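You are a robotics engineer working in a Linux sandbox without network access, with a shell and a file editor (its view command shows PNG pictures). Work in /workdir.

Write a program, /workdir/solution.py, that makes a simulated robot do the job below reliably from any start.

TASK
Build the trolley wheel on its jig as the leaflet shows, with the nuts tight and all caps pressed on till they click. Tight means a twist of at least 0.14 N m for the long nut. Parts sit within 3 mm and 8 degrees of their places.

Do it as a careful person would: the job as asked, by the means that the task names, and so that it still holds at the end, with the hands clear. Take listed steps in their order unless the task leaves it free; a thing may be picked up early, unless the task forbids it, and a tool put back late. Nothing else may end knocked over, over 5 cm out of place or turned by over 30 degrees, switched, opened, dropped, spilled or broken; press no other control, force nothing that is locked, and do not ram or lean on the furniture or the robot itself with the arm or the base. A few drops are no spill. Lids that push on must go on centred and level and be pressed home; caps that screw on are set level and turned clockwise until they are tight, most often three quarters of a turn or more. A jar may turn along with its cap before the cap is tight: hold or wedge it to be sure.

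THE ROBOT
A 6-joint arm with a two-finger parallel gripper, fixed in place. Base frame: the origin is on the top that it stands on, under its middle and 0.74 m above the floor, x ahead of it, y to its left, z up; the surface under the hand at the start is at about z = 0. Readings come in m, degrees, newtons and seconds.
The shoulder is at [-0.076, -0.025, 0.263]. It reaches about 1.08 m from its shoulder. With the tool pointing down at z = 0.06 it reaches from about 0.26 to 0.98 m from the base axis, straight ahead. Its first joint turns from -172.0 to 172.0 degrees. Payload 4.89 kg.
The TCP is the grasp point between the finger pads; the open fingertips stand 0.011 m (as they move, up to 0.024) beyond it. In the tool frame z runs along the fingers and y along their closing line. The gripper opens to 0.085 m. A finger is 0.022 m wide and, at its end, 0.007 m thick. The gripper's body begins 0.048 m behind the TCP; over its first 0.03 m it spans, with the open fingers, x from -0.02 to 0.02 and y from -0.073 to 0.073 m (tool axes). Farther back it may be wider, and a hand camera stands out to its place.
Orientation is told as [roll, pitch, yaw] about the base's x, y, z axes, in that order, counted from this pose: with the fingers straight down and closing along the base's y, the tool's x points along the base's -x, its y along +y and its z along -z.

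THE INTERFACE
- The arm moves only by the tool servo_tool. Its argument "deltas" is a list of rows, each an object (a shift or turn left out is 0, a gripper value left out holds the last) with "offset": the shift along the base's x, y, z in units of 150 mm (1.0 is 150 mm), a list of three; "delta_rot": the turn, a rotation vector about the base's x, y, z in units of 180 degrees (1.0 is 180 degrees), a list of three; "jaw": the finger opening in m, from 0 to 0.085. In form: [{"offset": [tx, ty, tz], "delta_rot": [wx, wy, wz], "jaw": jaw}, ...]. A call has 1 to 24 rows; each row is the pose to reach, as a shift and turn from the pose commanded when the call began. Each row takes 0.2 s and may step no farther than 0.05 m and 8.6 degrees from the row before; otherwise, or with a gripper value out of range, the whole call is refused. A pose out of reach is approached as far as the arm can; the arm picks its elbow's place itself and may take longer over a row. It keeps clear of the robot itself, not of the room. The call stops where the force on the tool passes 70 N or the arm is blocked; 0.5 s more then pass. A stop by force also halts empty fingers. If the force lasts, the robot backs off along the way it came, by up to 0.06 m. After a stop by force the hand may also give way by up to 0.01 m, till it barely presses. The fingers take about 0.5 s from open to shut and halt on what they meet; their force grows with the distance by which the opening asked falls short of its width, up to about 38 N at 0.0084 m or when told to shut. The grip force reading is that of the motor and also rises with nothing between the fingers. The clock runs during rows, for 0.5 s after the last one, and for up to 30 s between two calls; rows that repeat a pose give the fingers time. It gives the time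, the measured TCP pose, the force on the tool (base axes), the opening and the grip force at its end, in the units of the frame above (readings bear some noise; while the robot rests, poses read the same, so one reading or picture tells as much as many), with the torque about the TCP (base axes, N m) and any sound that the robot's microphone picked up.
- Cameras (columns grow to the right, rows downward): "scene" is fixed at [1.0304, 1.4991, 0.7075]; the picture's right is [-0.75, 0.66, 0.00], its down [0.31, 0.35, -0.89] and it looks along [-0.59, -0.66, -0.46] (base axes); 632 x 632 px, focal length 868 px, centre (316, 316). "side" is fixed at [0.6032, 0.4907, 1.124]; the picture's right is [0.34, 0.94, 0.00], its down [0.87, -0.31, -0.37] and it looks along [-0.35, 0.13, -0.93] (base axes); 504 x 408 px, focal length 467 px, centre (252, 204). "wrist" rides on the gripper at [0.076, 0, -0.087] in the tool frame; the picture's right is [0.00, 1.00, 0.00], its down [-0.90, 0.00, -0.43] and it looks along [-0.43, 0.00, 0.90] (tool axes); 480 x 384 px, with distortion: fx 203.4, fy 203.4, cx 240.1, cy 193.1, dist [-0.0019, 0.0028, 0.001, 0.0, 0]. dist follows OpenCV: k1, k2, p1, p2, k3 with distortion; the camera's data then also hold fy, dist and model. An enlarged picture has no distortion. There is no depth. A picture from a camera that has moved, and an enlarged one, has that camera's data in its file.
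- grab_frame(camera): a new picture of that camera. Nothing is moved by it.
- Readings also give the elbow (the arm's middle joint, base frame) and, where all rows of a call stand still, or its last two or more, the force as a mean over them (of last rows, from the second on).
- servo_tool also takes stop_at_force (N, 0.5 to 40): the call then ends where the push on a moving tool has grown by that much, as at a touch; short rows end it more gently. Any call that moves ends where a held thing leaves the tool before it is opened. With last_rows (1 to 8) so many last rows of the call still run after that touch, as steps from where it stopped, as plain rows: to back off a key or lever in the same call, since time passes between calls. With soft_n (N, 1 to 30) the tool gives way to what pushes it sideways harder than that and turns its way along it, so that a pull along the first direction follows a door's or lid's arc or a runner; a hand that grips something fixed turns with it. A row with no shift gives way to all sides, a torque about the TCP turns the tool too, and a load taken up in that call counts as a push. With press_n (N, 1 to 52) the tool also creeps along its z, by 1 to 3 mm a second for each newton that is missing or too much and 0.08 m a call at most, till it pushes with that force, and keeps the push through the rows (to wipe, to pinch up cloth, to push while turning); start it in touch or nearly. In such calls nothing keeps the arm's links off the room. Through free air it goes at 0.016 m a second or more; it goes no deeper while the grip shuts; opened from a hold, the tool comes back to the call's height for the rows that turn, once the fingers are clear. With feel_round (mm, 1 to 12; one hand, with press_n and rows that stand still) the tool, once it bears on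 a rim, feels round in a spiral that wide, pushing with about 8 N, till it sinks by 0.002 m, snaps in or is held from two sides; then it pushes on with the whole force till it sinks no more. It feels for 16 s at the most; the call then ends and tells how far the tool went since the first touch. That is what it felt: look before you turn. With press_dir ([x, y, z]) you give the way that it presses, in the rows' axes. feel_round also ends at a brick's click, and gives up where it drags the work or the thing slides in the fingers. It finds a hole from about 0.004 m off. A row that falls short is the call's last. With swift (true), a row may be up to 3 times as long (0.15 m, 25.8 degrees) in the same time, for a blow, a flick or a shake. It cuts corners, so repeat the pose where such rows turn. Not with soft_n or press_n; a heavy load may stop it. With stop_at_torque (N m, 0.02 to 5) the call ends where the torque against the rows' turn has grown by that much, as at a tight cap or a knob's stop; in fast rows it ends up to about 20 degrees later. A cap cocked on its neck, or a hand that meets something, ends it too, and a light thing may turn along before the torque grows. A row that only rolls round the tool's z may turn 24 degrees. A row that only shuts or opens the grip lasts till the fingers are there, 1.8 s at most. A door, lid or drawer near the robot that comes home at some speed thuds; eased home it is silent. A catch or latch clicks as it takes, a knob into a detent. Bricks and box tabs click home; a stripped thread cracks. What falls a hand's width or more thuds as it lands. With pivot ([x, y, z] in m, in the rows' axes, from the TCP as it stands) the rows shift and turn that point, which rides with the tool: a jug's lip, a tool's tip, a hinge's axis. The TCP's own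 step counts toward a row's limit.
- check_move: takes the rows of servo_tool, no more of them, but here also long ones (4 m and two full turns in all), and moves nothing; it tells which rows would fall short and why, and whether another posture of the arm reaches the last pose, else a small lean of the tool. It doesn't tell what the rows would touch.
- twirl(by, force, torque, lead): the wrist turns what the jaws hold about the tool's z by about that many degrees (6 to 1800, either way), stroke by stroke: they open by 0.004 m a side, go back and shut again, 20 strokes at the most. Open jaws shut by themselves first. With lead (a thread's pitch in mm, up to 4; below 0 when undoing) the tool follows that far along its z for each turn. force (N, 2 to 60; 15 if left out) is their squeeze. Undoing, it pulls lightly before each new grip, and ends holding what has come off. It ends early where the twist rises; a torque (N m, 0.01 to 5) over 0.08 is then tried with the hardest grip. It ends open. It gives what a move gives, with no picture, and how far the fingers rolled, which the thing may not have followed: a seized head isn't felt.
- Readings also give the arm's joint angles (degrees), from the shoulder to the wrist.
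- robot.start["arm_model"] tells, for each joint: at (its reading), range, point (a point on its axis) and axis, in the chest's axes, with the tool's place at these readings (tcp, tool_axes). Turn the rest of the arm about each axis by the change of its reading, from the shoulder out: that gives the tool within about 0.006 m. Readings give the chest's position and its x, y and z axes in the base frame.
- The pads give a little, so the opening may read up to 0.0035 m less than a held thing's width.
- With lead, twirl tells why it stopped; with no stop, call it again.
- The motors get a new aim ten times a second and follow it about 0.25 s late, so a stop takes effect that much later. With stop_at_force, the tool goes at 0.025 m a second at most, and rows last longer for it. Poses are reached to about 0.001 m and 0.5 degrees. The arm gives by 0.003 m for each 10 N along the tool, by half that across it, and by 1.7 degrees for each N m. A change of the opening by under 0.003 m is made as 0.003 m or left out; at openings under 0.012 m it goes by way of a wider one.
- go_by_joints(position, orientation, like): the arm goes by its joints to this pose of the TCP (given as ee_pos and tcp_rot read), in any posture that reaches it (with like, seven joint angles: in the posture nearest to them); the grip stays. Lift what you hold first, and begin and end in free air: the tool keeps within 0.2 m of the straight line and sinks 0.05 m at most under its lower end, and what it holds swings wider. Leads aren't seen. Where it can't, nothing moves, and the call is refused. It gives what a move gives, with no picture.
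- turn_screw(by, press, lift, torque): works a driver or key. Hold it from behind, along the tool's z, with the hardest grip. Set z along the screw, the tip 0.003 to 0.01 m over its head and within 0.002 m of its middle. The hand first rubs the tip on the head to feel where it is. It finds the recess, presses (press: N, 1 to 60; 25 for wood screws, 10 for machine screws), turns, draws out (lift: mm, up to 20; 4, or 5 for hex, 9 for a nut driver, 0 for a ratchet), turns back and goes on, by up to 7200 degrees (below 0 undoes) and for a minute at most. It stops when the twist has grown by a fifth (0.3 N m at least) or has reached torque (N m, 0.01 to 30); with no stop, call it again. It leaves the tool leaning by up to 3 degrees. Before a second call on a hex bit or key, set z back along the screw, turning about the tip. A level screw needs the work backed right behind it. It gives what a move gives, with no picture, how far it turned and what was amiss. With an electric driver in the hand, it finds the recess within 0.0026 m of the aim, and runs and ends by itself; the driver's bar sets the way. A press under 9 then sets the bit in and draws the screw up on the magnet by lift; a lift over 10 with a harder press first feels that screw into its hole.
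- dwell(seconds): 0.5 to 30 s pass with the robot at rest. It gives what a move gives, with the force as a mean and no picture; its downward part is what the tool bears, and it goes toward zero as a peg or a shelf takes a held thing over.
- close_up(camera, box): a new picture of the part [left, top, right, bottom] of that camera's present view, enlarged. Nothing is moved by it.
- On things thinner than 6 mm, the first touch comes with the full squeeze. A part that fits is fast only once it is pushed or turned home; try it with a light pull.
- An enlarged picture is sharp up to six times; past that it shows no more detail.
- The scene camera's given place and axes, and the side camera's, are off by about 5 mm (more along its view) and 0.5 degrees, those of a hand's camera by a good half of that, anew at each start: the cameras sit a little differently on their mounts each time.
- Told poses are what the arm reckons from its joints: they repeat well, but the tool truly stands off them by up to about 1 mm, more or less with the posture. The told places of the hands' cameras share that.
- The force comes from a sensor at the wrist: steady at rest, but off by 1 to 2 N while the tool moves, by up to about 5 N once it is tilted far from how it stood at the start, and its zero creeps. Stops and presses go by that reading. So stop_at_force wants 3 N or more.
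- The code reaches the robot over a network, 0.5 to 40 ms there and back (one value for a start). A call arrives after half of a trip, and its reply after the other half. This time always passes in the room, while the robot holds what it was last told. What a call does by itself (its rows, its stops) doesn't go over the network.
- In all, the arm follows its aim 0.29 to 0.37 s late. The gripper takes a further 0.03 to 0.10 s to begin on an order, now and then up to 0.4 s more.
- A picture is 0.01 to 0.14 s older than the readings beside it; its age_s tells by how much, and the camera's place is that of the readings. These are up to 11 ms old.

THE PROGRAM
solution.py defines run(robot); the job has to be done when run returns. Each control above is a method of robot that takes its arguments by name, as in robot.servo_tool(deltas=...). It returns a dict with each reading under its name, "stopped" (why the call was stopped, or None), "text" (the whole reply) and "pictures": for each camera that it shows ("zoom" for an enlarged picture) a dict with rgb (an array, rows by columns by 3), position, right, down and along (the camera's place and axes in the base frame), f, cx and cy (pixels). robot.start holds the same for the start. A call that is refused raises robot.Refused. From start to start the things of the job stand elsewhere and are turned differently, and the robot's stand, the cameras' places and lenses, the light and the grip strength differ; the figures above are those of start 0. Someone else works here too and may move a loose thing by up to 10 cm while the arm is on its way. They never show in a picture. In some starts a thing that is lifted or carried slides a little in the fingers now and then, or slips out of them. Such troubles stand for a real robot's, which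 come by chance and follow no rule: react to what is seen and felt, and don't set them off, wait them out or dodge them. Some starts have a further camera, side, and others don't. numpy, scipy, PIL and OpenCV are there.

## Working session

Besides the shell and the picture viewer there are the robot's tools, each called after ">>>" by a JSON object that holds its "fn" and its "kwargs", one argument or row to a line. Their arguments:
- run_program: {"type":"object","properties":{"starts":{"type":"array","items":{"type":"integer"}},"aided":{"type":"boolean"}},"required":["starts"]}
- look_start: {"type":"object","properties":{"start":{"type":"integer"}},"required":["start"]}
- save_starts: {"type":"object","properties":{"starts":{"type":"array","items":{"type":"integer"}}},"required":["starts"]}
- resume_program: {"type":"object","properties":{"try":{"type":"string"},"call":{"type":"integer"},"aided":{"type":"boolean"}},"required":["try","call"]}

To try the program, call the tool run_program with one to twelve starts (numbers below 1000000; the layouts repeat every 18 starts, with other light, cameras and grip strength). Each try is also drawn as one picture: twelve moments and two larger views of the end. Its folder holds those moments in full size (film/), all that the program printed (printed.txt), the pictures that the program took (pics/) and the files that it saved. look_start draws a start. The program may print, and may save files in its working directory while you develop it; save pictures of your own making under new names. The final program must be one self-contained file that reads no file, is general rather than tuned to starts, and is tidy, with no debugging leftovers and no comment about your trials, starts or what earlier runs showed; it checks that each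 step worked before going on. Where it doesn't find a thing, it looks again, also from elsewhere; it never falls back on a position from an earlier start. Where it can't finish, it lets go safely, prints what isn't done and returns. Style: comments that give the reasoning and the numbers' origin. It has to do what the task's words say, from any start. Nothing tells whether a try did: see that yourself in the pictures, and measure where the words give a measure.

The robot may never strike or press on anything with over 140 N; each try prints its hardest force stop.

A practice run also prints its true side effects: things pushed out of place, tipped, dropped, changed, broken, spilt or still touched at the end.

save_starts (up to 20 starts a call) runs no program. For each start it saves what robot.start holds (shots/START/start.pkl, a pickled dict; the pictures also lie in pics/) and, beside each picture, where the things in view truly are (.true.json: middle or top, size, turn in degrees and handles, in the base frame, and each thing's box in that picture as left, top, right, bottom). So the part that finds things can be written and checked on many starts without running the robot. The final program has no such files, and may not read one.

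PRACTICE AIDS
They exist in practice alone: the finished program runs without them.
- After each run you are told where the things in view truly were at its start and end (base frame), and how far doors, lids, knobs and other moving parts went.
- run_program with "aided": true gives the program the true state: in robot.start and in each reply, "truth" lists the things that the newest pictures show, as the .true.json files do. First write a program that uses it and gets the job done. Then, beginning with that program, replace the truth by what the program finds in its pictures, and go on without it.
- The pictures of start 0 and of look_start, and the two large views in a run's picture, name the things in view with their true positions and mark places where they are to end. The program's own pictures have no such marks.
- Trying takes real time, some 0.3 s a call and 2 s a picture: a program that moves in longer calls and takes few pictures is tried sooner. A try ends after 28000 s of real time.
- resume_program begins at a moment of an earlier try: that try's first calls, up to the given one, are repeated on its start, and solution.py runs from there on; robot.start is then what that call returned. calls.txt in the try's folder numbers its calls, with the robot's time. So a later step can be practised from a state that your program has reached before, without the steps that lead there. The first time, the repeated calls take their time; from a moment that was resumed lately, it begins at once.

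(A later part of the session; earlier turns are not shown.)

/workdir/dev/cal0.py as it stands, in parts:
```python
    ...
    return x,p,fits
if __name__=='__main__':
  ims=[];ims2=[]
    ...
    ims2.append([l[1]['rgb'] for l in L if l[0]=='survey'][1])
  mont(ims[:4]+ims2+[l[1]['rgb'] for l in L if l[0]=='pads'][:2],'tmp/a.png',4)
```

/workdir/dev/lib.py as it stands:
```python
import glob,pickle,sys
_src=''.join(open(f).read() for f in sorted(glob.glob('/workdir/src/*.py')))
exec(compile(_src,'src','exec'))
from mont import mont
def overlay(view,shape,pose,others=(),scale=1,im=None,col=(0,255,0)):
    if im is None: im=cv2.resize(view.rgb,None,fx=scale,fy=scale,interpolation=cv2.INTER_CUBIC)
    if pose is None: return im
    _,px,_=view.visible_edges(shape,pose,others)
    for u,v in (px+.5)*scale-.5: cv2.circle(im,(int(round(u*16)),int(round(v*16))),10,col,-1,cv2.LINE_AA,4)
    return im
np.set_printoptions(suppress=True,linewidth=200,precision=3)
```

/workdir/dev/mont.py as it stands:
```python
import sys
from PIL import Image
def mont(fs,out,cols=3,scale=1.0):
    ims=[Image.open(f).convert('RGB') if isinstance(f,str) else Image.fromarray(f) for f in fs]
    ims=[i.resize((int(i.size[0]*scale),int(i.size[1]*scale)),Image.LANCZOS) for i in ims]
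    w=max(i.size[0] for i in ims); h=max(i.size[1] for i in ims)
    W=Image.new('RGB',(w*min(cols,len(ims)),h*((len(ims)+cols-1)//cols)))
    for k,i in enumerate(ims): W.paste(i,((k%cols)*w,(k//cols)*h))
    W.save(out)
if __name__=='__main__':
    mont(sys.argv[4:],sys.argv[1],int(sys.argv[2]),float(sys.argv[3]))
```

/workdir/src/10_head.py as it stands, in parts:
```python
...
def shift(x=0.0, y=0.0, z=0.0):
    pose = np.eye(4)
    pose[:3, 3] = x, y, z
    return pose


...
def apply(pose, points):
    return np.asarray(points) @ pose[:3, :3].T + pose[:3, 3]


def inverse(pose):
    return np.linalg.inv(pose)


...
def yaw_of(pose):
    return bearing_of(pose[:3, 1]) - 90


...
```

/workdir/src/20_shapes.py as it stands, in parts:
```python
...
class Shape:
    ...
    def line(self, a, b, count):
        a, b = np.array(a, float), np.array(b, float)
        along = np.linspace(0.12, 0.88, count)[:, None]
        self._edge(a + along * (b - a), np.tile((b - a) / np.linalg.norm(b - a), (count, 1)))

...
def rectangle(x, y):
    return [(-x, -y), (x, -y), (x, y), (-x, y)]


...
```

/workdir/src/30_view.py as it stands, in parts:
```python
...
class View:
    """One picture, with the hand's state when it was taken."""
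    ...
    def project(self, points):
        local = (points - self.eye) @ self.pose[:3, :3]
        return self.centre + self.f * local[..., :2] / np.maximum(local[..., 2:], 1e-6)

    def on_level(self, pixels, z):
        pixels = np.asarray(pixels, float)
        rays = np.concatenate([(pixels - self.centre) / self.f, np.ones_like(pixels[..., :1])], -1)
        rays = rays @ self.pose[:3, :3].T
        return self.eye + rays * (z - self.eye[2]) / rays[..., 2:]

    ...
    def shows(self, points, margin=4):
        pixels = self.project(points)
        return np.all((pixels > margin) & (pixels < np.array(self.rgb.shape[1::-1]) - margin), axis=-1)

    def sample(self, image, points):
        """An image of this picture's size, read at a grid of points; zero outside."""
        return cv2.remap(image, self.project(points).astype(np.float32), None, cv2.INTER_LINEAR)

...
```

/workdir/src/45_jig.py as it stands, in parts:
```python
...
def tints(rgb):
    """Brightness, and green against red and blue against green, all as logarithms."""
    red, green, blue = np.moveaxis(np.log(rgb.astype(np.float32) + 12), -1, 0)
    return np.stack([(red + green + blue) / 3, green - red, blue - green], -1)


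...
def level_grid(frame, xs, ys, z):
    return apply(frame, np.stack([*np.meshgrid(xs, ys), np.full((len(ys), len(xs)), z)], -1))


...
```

View /workdir/start0/pics/000_scene.png

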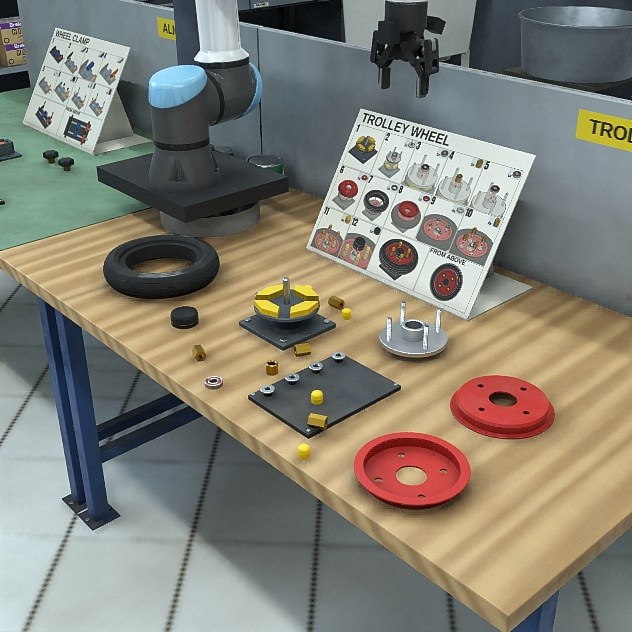

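```bash
cd /workdir && cat > dev/orth0.py <<'EOF'
from lib import *
def load(s):
    L=pickle.load(open(f'runs/023_start{s}/log.pkl','rb'))
    return [(d['tag'],View(d['pic'],d['tool'],d['w'],d['mount'])) for d in L], L[0]['B']
if __name__=='__main__':
    ims=[]
    for s in (0,1,2,4,5,6,11,13,14):
        V,B=load(s)
        xs=np.arange(-0.55,0.6,0.002); ys=np.arange(0.36,-0.3,-0.002)
        g=level_grid(B,xs,ys,0.0)
        best=np.full(g.shape[:2],9.0); im=np.zeros(g.shape,np.uint8)
        for tag,v in V:
            if tag!='stop': continue
            pts=g.reshape(-1,3)
            # hide fingers
            d=np.linalg.norm(g[...,:2]-apply(v.tool,[0.06,0,0])[:2],axis=-1); d[~v.shows(g)]=9
            m=d<best; best[m]=d[m]; im[m]=v.sample(v.rgb,g)[m]
        for x in np.arange(-0.5,0.6,0.1): cv2.line(im,(int((x+0.55)/0.002),0),(int((x+0.55)/0.002),8),(255,255,255))
        for y in np.arange(-0.3,0.36,0.1): cv2.line(im,(0,int((0.36-y)/0.002)),(8,int((0.36-y)/0.002)),(255,255,255))
        cv2.putText(im,str(s),(10,30),0,1,(255,255,255),2)
        ims.append(im); print(s,np.round(apply(inverse(B),[0.06,0,0]),3),round(yaw_of(B),1))
    mont(ims,'tmp/a.png',3,1)
EOF
python3 dev/orth0.py
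```

```text
0 [-0.5   0.14  0.  ] -269.9
1 [-0.499  0.141  0.   ] -269.8
2 [-0.439  0.101  0.   ] 0.3
4 [-0.501  0.14   0.   ] 90.0
5 [-0.499  0.139  0.   ] 89.9
6 [-0.5    0.139  0.   ] 89.9
11 [-0.5    0.141  0.   ] -270.0
13 [-0.5    0.142  0.   ] -269.8
14 [-0.501  0.14   0.   ] -270.0
```

View /workdir/tmp/a.png

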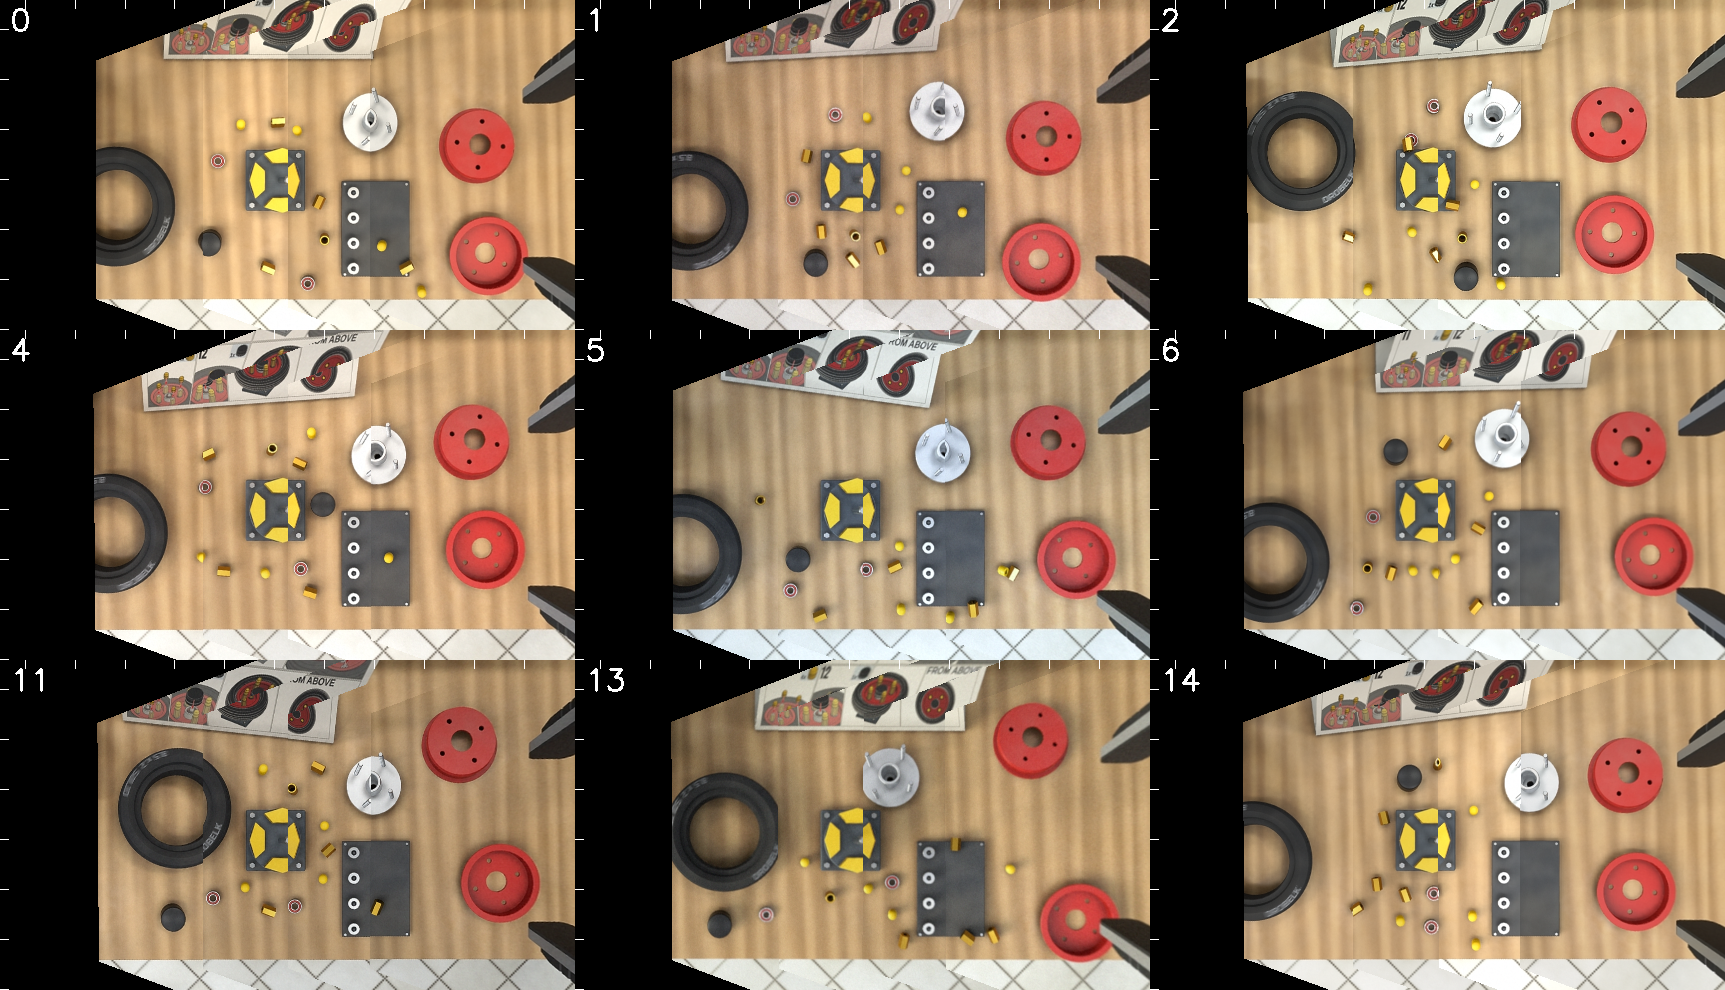

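```bash
cd /workdir && cat > dev/orth1.py <<'EOF'
from orth0 import *
V,B=load(6)
ims=[]
def rect(v,x0,x1,y0,y1,z,c=0.0004):
    xs=np.arange(x0,x1,c); ys=np.arange(y1,y0,-c); g=level_grid(B,xs,ys,z); im=v.sample(v.rgb,g)
    for x in np.arange(np.ceil(x0*100)/100,x1,0.01): cv2.line(im,(int((x-x0)/c),0),(int((x-x0)/c),14 if round(x*100)%5==0 else 6),(255,255,255))
    for y in np.arange(np.ceil(y0*100)/100,y1,0.01): cv2.line(im,(0,int((y1-y)/c)),(14 if round(y*100)%5==0 else 6,int((y1-y)/c)),(255,255,255))
    return im
ims=[rect(V[8][1],0.1,0.3,-0.22,0.02,0.008),rect(V[11][1],0.1,0.3,-0.22,0.02,0.008),rect(V[3][1],-0.1,0.1,-0.12,0.12,0.012)]
mont(ims,'tmp/a.png',3,1)
import glob
fs=sorted(glob.glob('runs/023_start6/pics/*zoom.png'))
mont(fs[2:8],'tmp/b.png',3,1)
EOF
python3 dev/orth1.py
```

```text
(no output)
```

View /workdir/tmp/a.png

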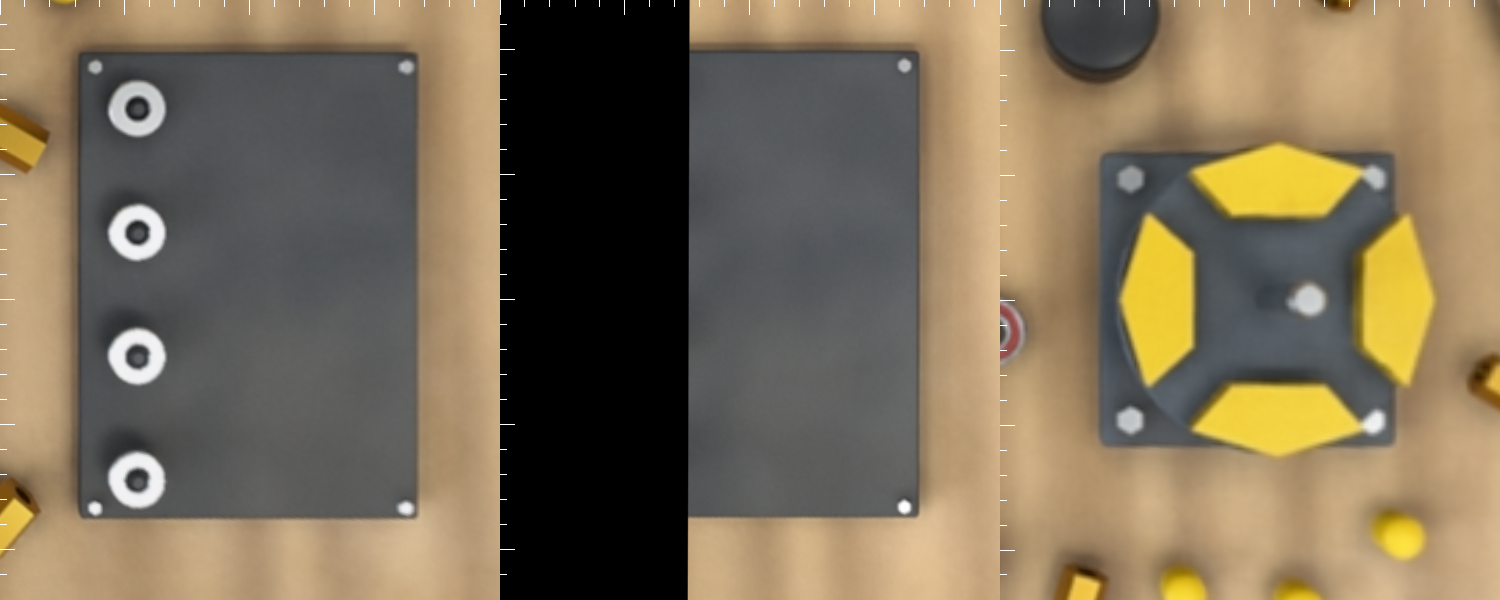

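View /workdir/tmp/b.png

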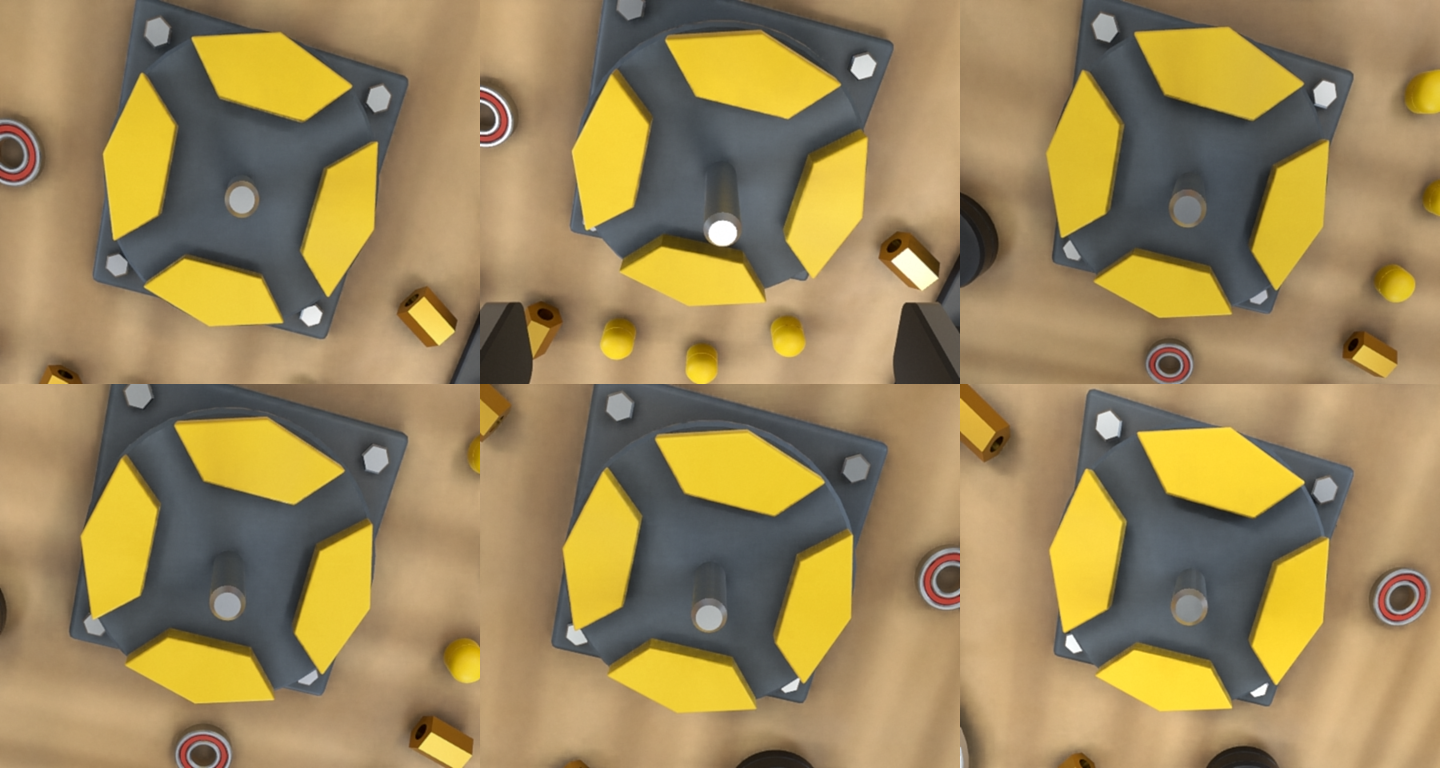

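```bash
cd /workdir && cat > dev/orth2.py <<'EOF'
from lib import *
ims=[]
for s in (0,2,3,7,12,15):
    st=pickle.load(open(f'shots/{s}/start.pkl','rb'))
    v=View(st['pictures']['scene'],np.eye(4),0,np.zeros(6))
    im=cv2.resize(v.rgb,None,fx=1,fy=1)
    def poly(P,col):
        px=v.project(np.array(P,float)); cv2.polylines(im,[np.round(px*16).astype(np.int32)],True,col,1,cv2.LINE_AA,4)
    poly([[0.06+x,y,0.10] for x,y in rectangle(0.14,0.14)],(0,255,0))
    ims.append(im); print(s,st['arm_model']['point'][0],st['chest position'],list(st['pictures']))
mont(ims,'tmp/a.png',3,1)
EOF
python3 dev/orth2.py
```

```text
0 [0.06, 0.0, 0.0] [-0.0, -0.0002, 0.2631] ['scene', 'wrist', 'side']
2 [0.06, 0.0, 0.0] [-0.0001, -0.0001, 0.2629] ['scene', 'wrist', 'side']
3 [0.06, 0.0, 0.0] [0.0002, 0.0, 0.263] ['scene', 'wrist', 'side']
7 [0.06, 0.0, 0.0] [-0.0002, -0.0001, 0.263] ['scene', 'wrist', 'side']
12 [0.06, 0.0, 0.0] [0.0, 0.0, 0.2629] ['scene', 'wrist', 'side']
15 [0.06, 0.0, 0.0] [-0.0, -0.0, 0.2629] ['scene', 'wrist', 'side']
```

View /workdir/tmp/a.png

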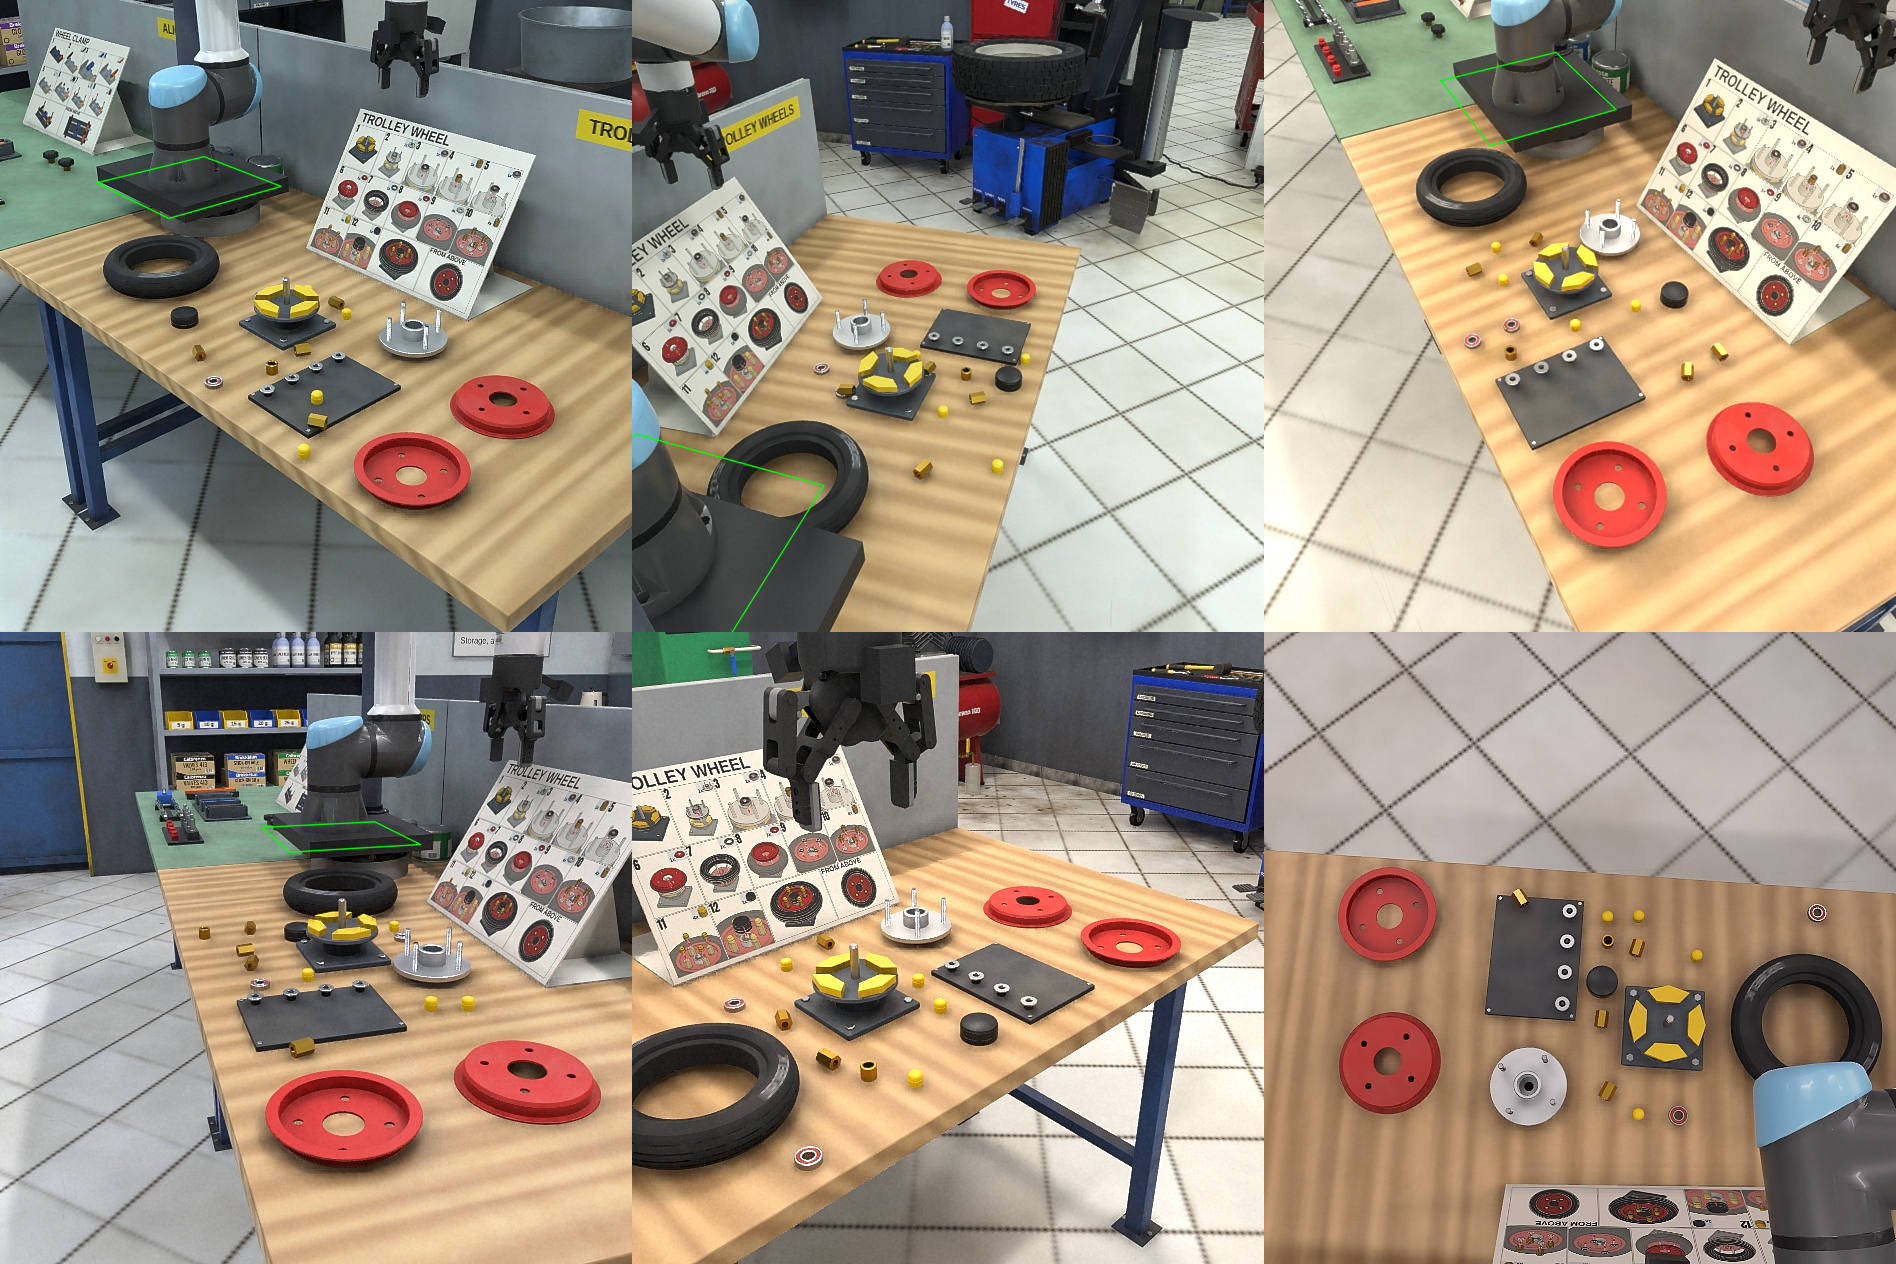

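```bash
cd /workdir && cat > dev/orth2.py <<'EOF'
from lib import *
ims=[]
for s,cam in ((0,'scene'),(0,'side'),(2,'scene'),(2,'side'),(3,'scene'),(3,'side'),(7,'side'),(12,'side')):
    st=pickle.load(open(f'shots/{s}/start.pkl','rb'))
    v=View(st['pictures'][cam],np.eye(4),0,np.zeros(6))
    c=0.0015; xs=np.arange(-0.3,0.3,c); ys=np.arange(0.3,-0.3,-c)
    im=v.sample(v.rgb,level_grid(np.eye(4),xs,ys,0.11))
    im=(255*(im/255.)**0.6).astype(np.uint8)
    for k in np.arange(-0.3,0.3,0.1):
        p=int((k+0.3)/c); cv2.line(im,(p,0),(p,400),(0,255,0) if abs(k)>1e-6 else (255,0,0)); cv2.line(im,(0,p),(400,p),(0,255,0) if abs(k)>1e-6 else (255,0,0))
    ims.append(im)
mont(ims,'tmp/a.png',4,1)
EOF
python3 dev/orth2.py
```

```text
(no output)
```

View /workdir/tmp/a.png

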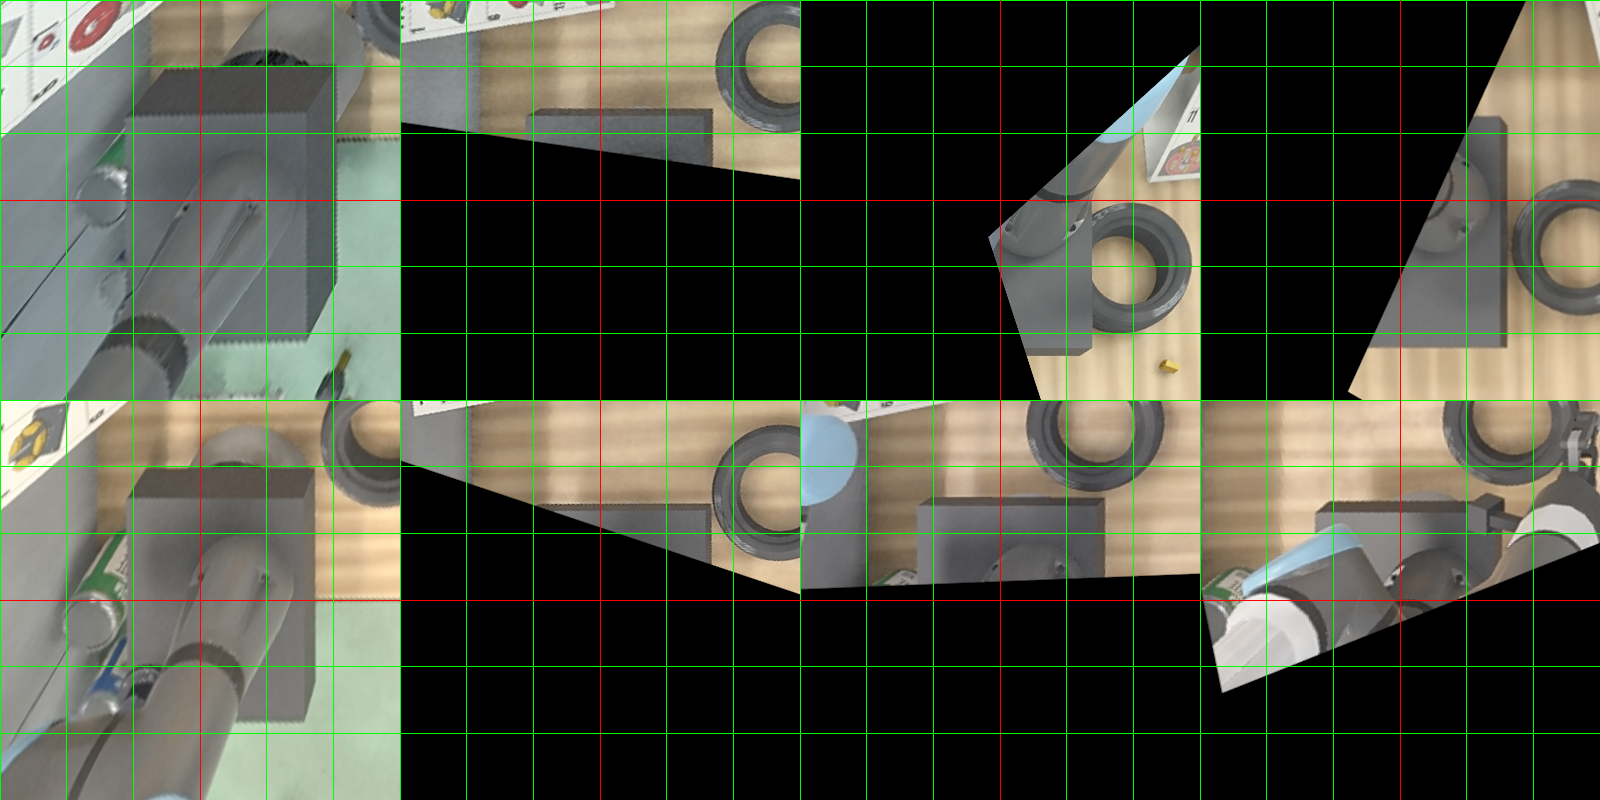

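```bash
cd /workdir && cat > dev/col0.py <<'EOF'
from orth0 import *
# leaflet lean, start 0
st=pickle.load(open('shots/0/start.pkl','rb')); v=View(st['pictures']['scene'],np.eye(4),0,np.zeros(6))
V,B=load(0)
f1,f2=v.on_level([306,247],0),v.on_level([468,319],0); print('foot',apply(inverse(B),[f1,f2]))
for z in (0.24,0.26,0.28,0.3): print(z,apply(inverse(B),v.on_level([[360,108],[536,156]],z)).round(3).tolist())
# pixel in mosaic -> class
pts={0:dict(cap=[(241,124),(297,130),(382,246),(421,292)],nut=[(278,122),(319,202),(268,268),(406,269)],hubcap=[(210,241)],hub=[(352,122)],rim=[(455,145)],tyre=[(160,207)],rack=[(390,210)],spacer=[(324,240)]),
 5:dict(cap=[(899,546),(901,608),(950,618)],nut=[(894,567),(820,616),(973,609),(1013,574)],hubcap=[(798,558)],hub=[(925,452)],rim=[(1027,442)],tyre=[(728,552)],rack=[(965,540)],spacer=[(760,500)]),
 14:dict(cap=[(1473,810),(1400,921),(1473,917)],nut=[(1384,818),(1377,884),(1405,895),(1357,909)],hubcap=[(1409,777)],hub=[(1513,782)],rim=[(1603,774)],tyre=[(1298,860)],rack=[(1540,870)],spacer=[(1438,763)]),
 13:dict(cap=[(805,862),(868,889),(892,915),(1010,869)],nut=[(904,941),(955,844),(968,938),(993,936)],hubcap=[(719,923)],hub=[(872,777)],rim=[(1008,740)],tyre=[(768,830)],rack=[(965,870)],spacer=[(830,897)])}
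for s,d in pts.items():
    V,B=load(s); stops=[v for t,v in V if t=='stop']
    ref=np.median(tints(stops[1].rgb).reshape(-1,3),0); T=tints(stops[1].rgb).reshape(-1,3)-ref
    print(s,'wood',ref,'spread',np.percentile(T,[15,85],axis=0).round(2).tolist())
    for k,L in d.items():
        out=[]
        for u,w in L:
            p=apply(B,[(u%575)*0.002-0.55,0.36-(w%330)*0.002,0])
            v=min((v for v in stops if v.shows(p)),key=lambda v:np.linalg.norm(p[:2]-apply(v.tool,[0.06,0,0])[:2]))
            g=level_grid(shift(*p),np.arange(-.005,.0051,.001),np.arange(-.005,.0051,.001),0)
            out.append((np.median(v.sample(tints(v.rgb),g).reshape(-1,3),0)-ref).round(2).tolist())
        print('  ',k,np.array(out).round(2).tolist().__repr__().replace('0000000','').replace('9999999','')[:0],' '.join('(%.2f %.2f %.2f)'%tuple(o) for o in out))
EOF
python3 dev/col0.py
```

```text
foot [[-0.253  0.258  0.   ]
 [ 0.175  0.259  0.   ]]
0.24 [[-0.321, 0.473, 0.24], [0.133, 0.469, 0.24]]
0.26 [[-0.265, 0.417, 0.26], [0.17, 0.413, 0.26]]
0.28 [[-0.208, 0.361, 0.28], [0.207, 0.358, 0.28]]
0.3 [[-0.152, 0.305, 0.3], [0.244, 0.302, 0.3]]
0 wood [ 5.221 -0.187 -0.298] spread [[-0.45, -0.02, -0.04], [0.22, 0.18, 0.25]]
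   cap  (-0.06 0.15 -0.91) (-0.12 0.08 -0.95) (-0.16 0.03 -0.92) (-0.14 0.04 -0.88)
   nut  (0.15 0.18 -0.32) (-0.25 -0.06 -0.70) (0.19 0.18 -0.21) (0.09 0.10 -0.35)
   hubcap  (-0.78 0.17 0.27)
   hub  (0.35 0.19 0.26)
   rim  (-0.45 -0.74 0.20)
   tyre  (-1.00 0.18 0.29)
   rack  (-0.56 0.18 0.27)
   spacer  (-1.77 -0.25 -0.52)
5 wood [ 5.109 -0.115 -0.201] spread [[-0.44, -0.02, -0.03], [0.26, 0.16, 0.22]]
   cap  (-0.01 0.03 -0.95) (-0.27 -0.01 -1.22) (-0.15 0.00 -1.06)
   nut  (0.01 -0.03 -0.66) (-0.05 -0.04 -0.67) (0.01 -0.03 -0.64) (0.41 0.13 0.04)
   hubcap  (-0.79 0.18 0.28)
   hub  (0.38 0.18 0.27)
   rim  (-0.35 -0.76 0.23)
   tyre  (-0.80 0.16 0.26)
   rack  (-0.44 0.18 0.28)
   spacer  (-1.72 -0.15 -0.50)
14 wood [ 5.097 -0.166 -0.26 ] spread [[-0.42, -0.02, -0.03], [0.17, 0.16, 0.22]]
   cap  (-0.00 0.10 -1.08) (-0.04 0.04 -0.87) (0.06 0.11 -0.89)
   nut  (-0.30 -0.05 -0.69) (-0.14 -0.04 -0.66) (0.09 0.03 -0.50) (0.13 0.05 -0.43)
   hubcap  (-0.74 0.18 0.27)
   hub  (0.49 0.17 0.26)
   rim  (-0.24 -0.65 0.20)
   tyre  (-0.82 0.17 0.26)
   rack  (-0.45 0.18 0.27)
   spacer  (-0.58 -0.14 -0.55)
13 wood [ 4.998 -0.158 -0.27 ] spread [[-0.49, -0.03, -0.05], [0.31, 0.17, 0.24]]
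   cap  (-0.06 0.02 -1.06) (-0.09 0.01 -1.05) (-0.05 0.02 -0.99) (0.10 0.04 -0.89)
   nut  (-0.13 -0.05 -0.64) (-0.32 -0.06 -0.66) (-0.11 -0.06 -0.66) (0.09 -0.03 -0.62)
   hubcap  (-0.76 0.17 0.28)
   hub  (0.33 0.17 0.29)
   rim  (-0.35 -0.81 0.22)
   tyre  (-0.80 0.16 0.25)
   rack  (-0.39 0.18 0.28)
   spacer  (-1.47 -0.14 -0.64)
```

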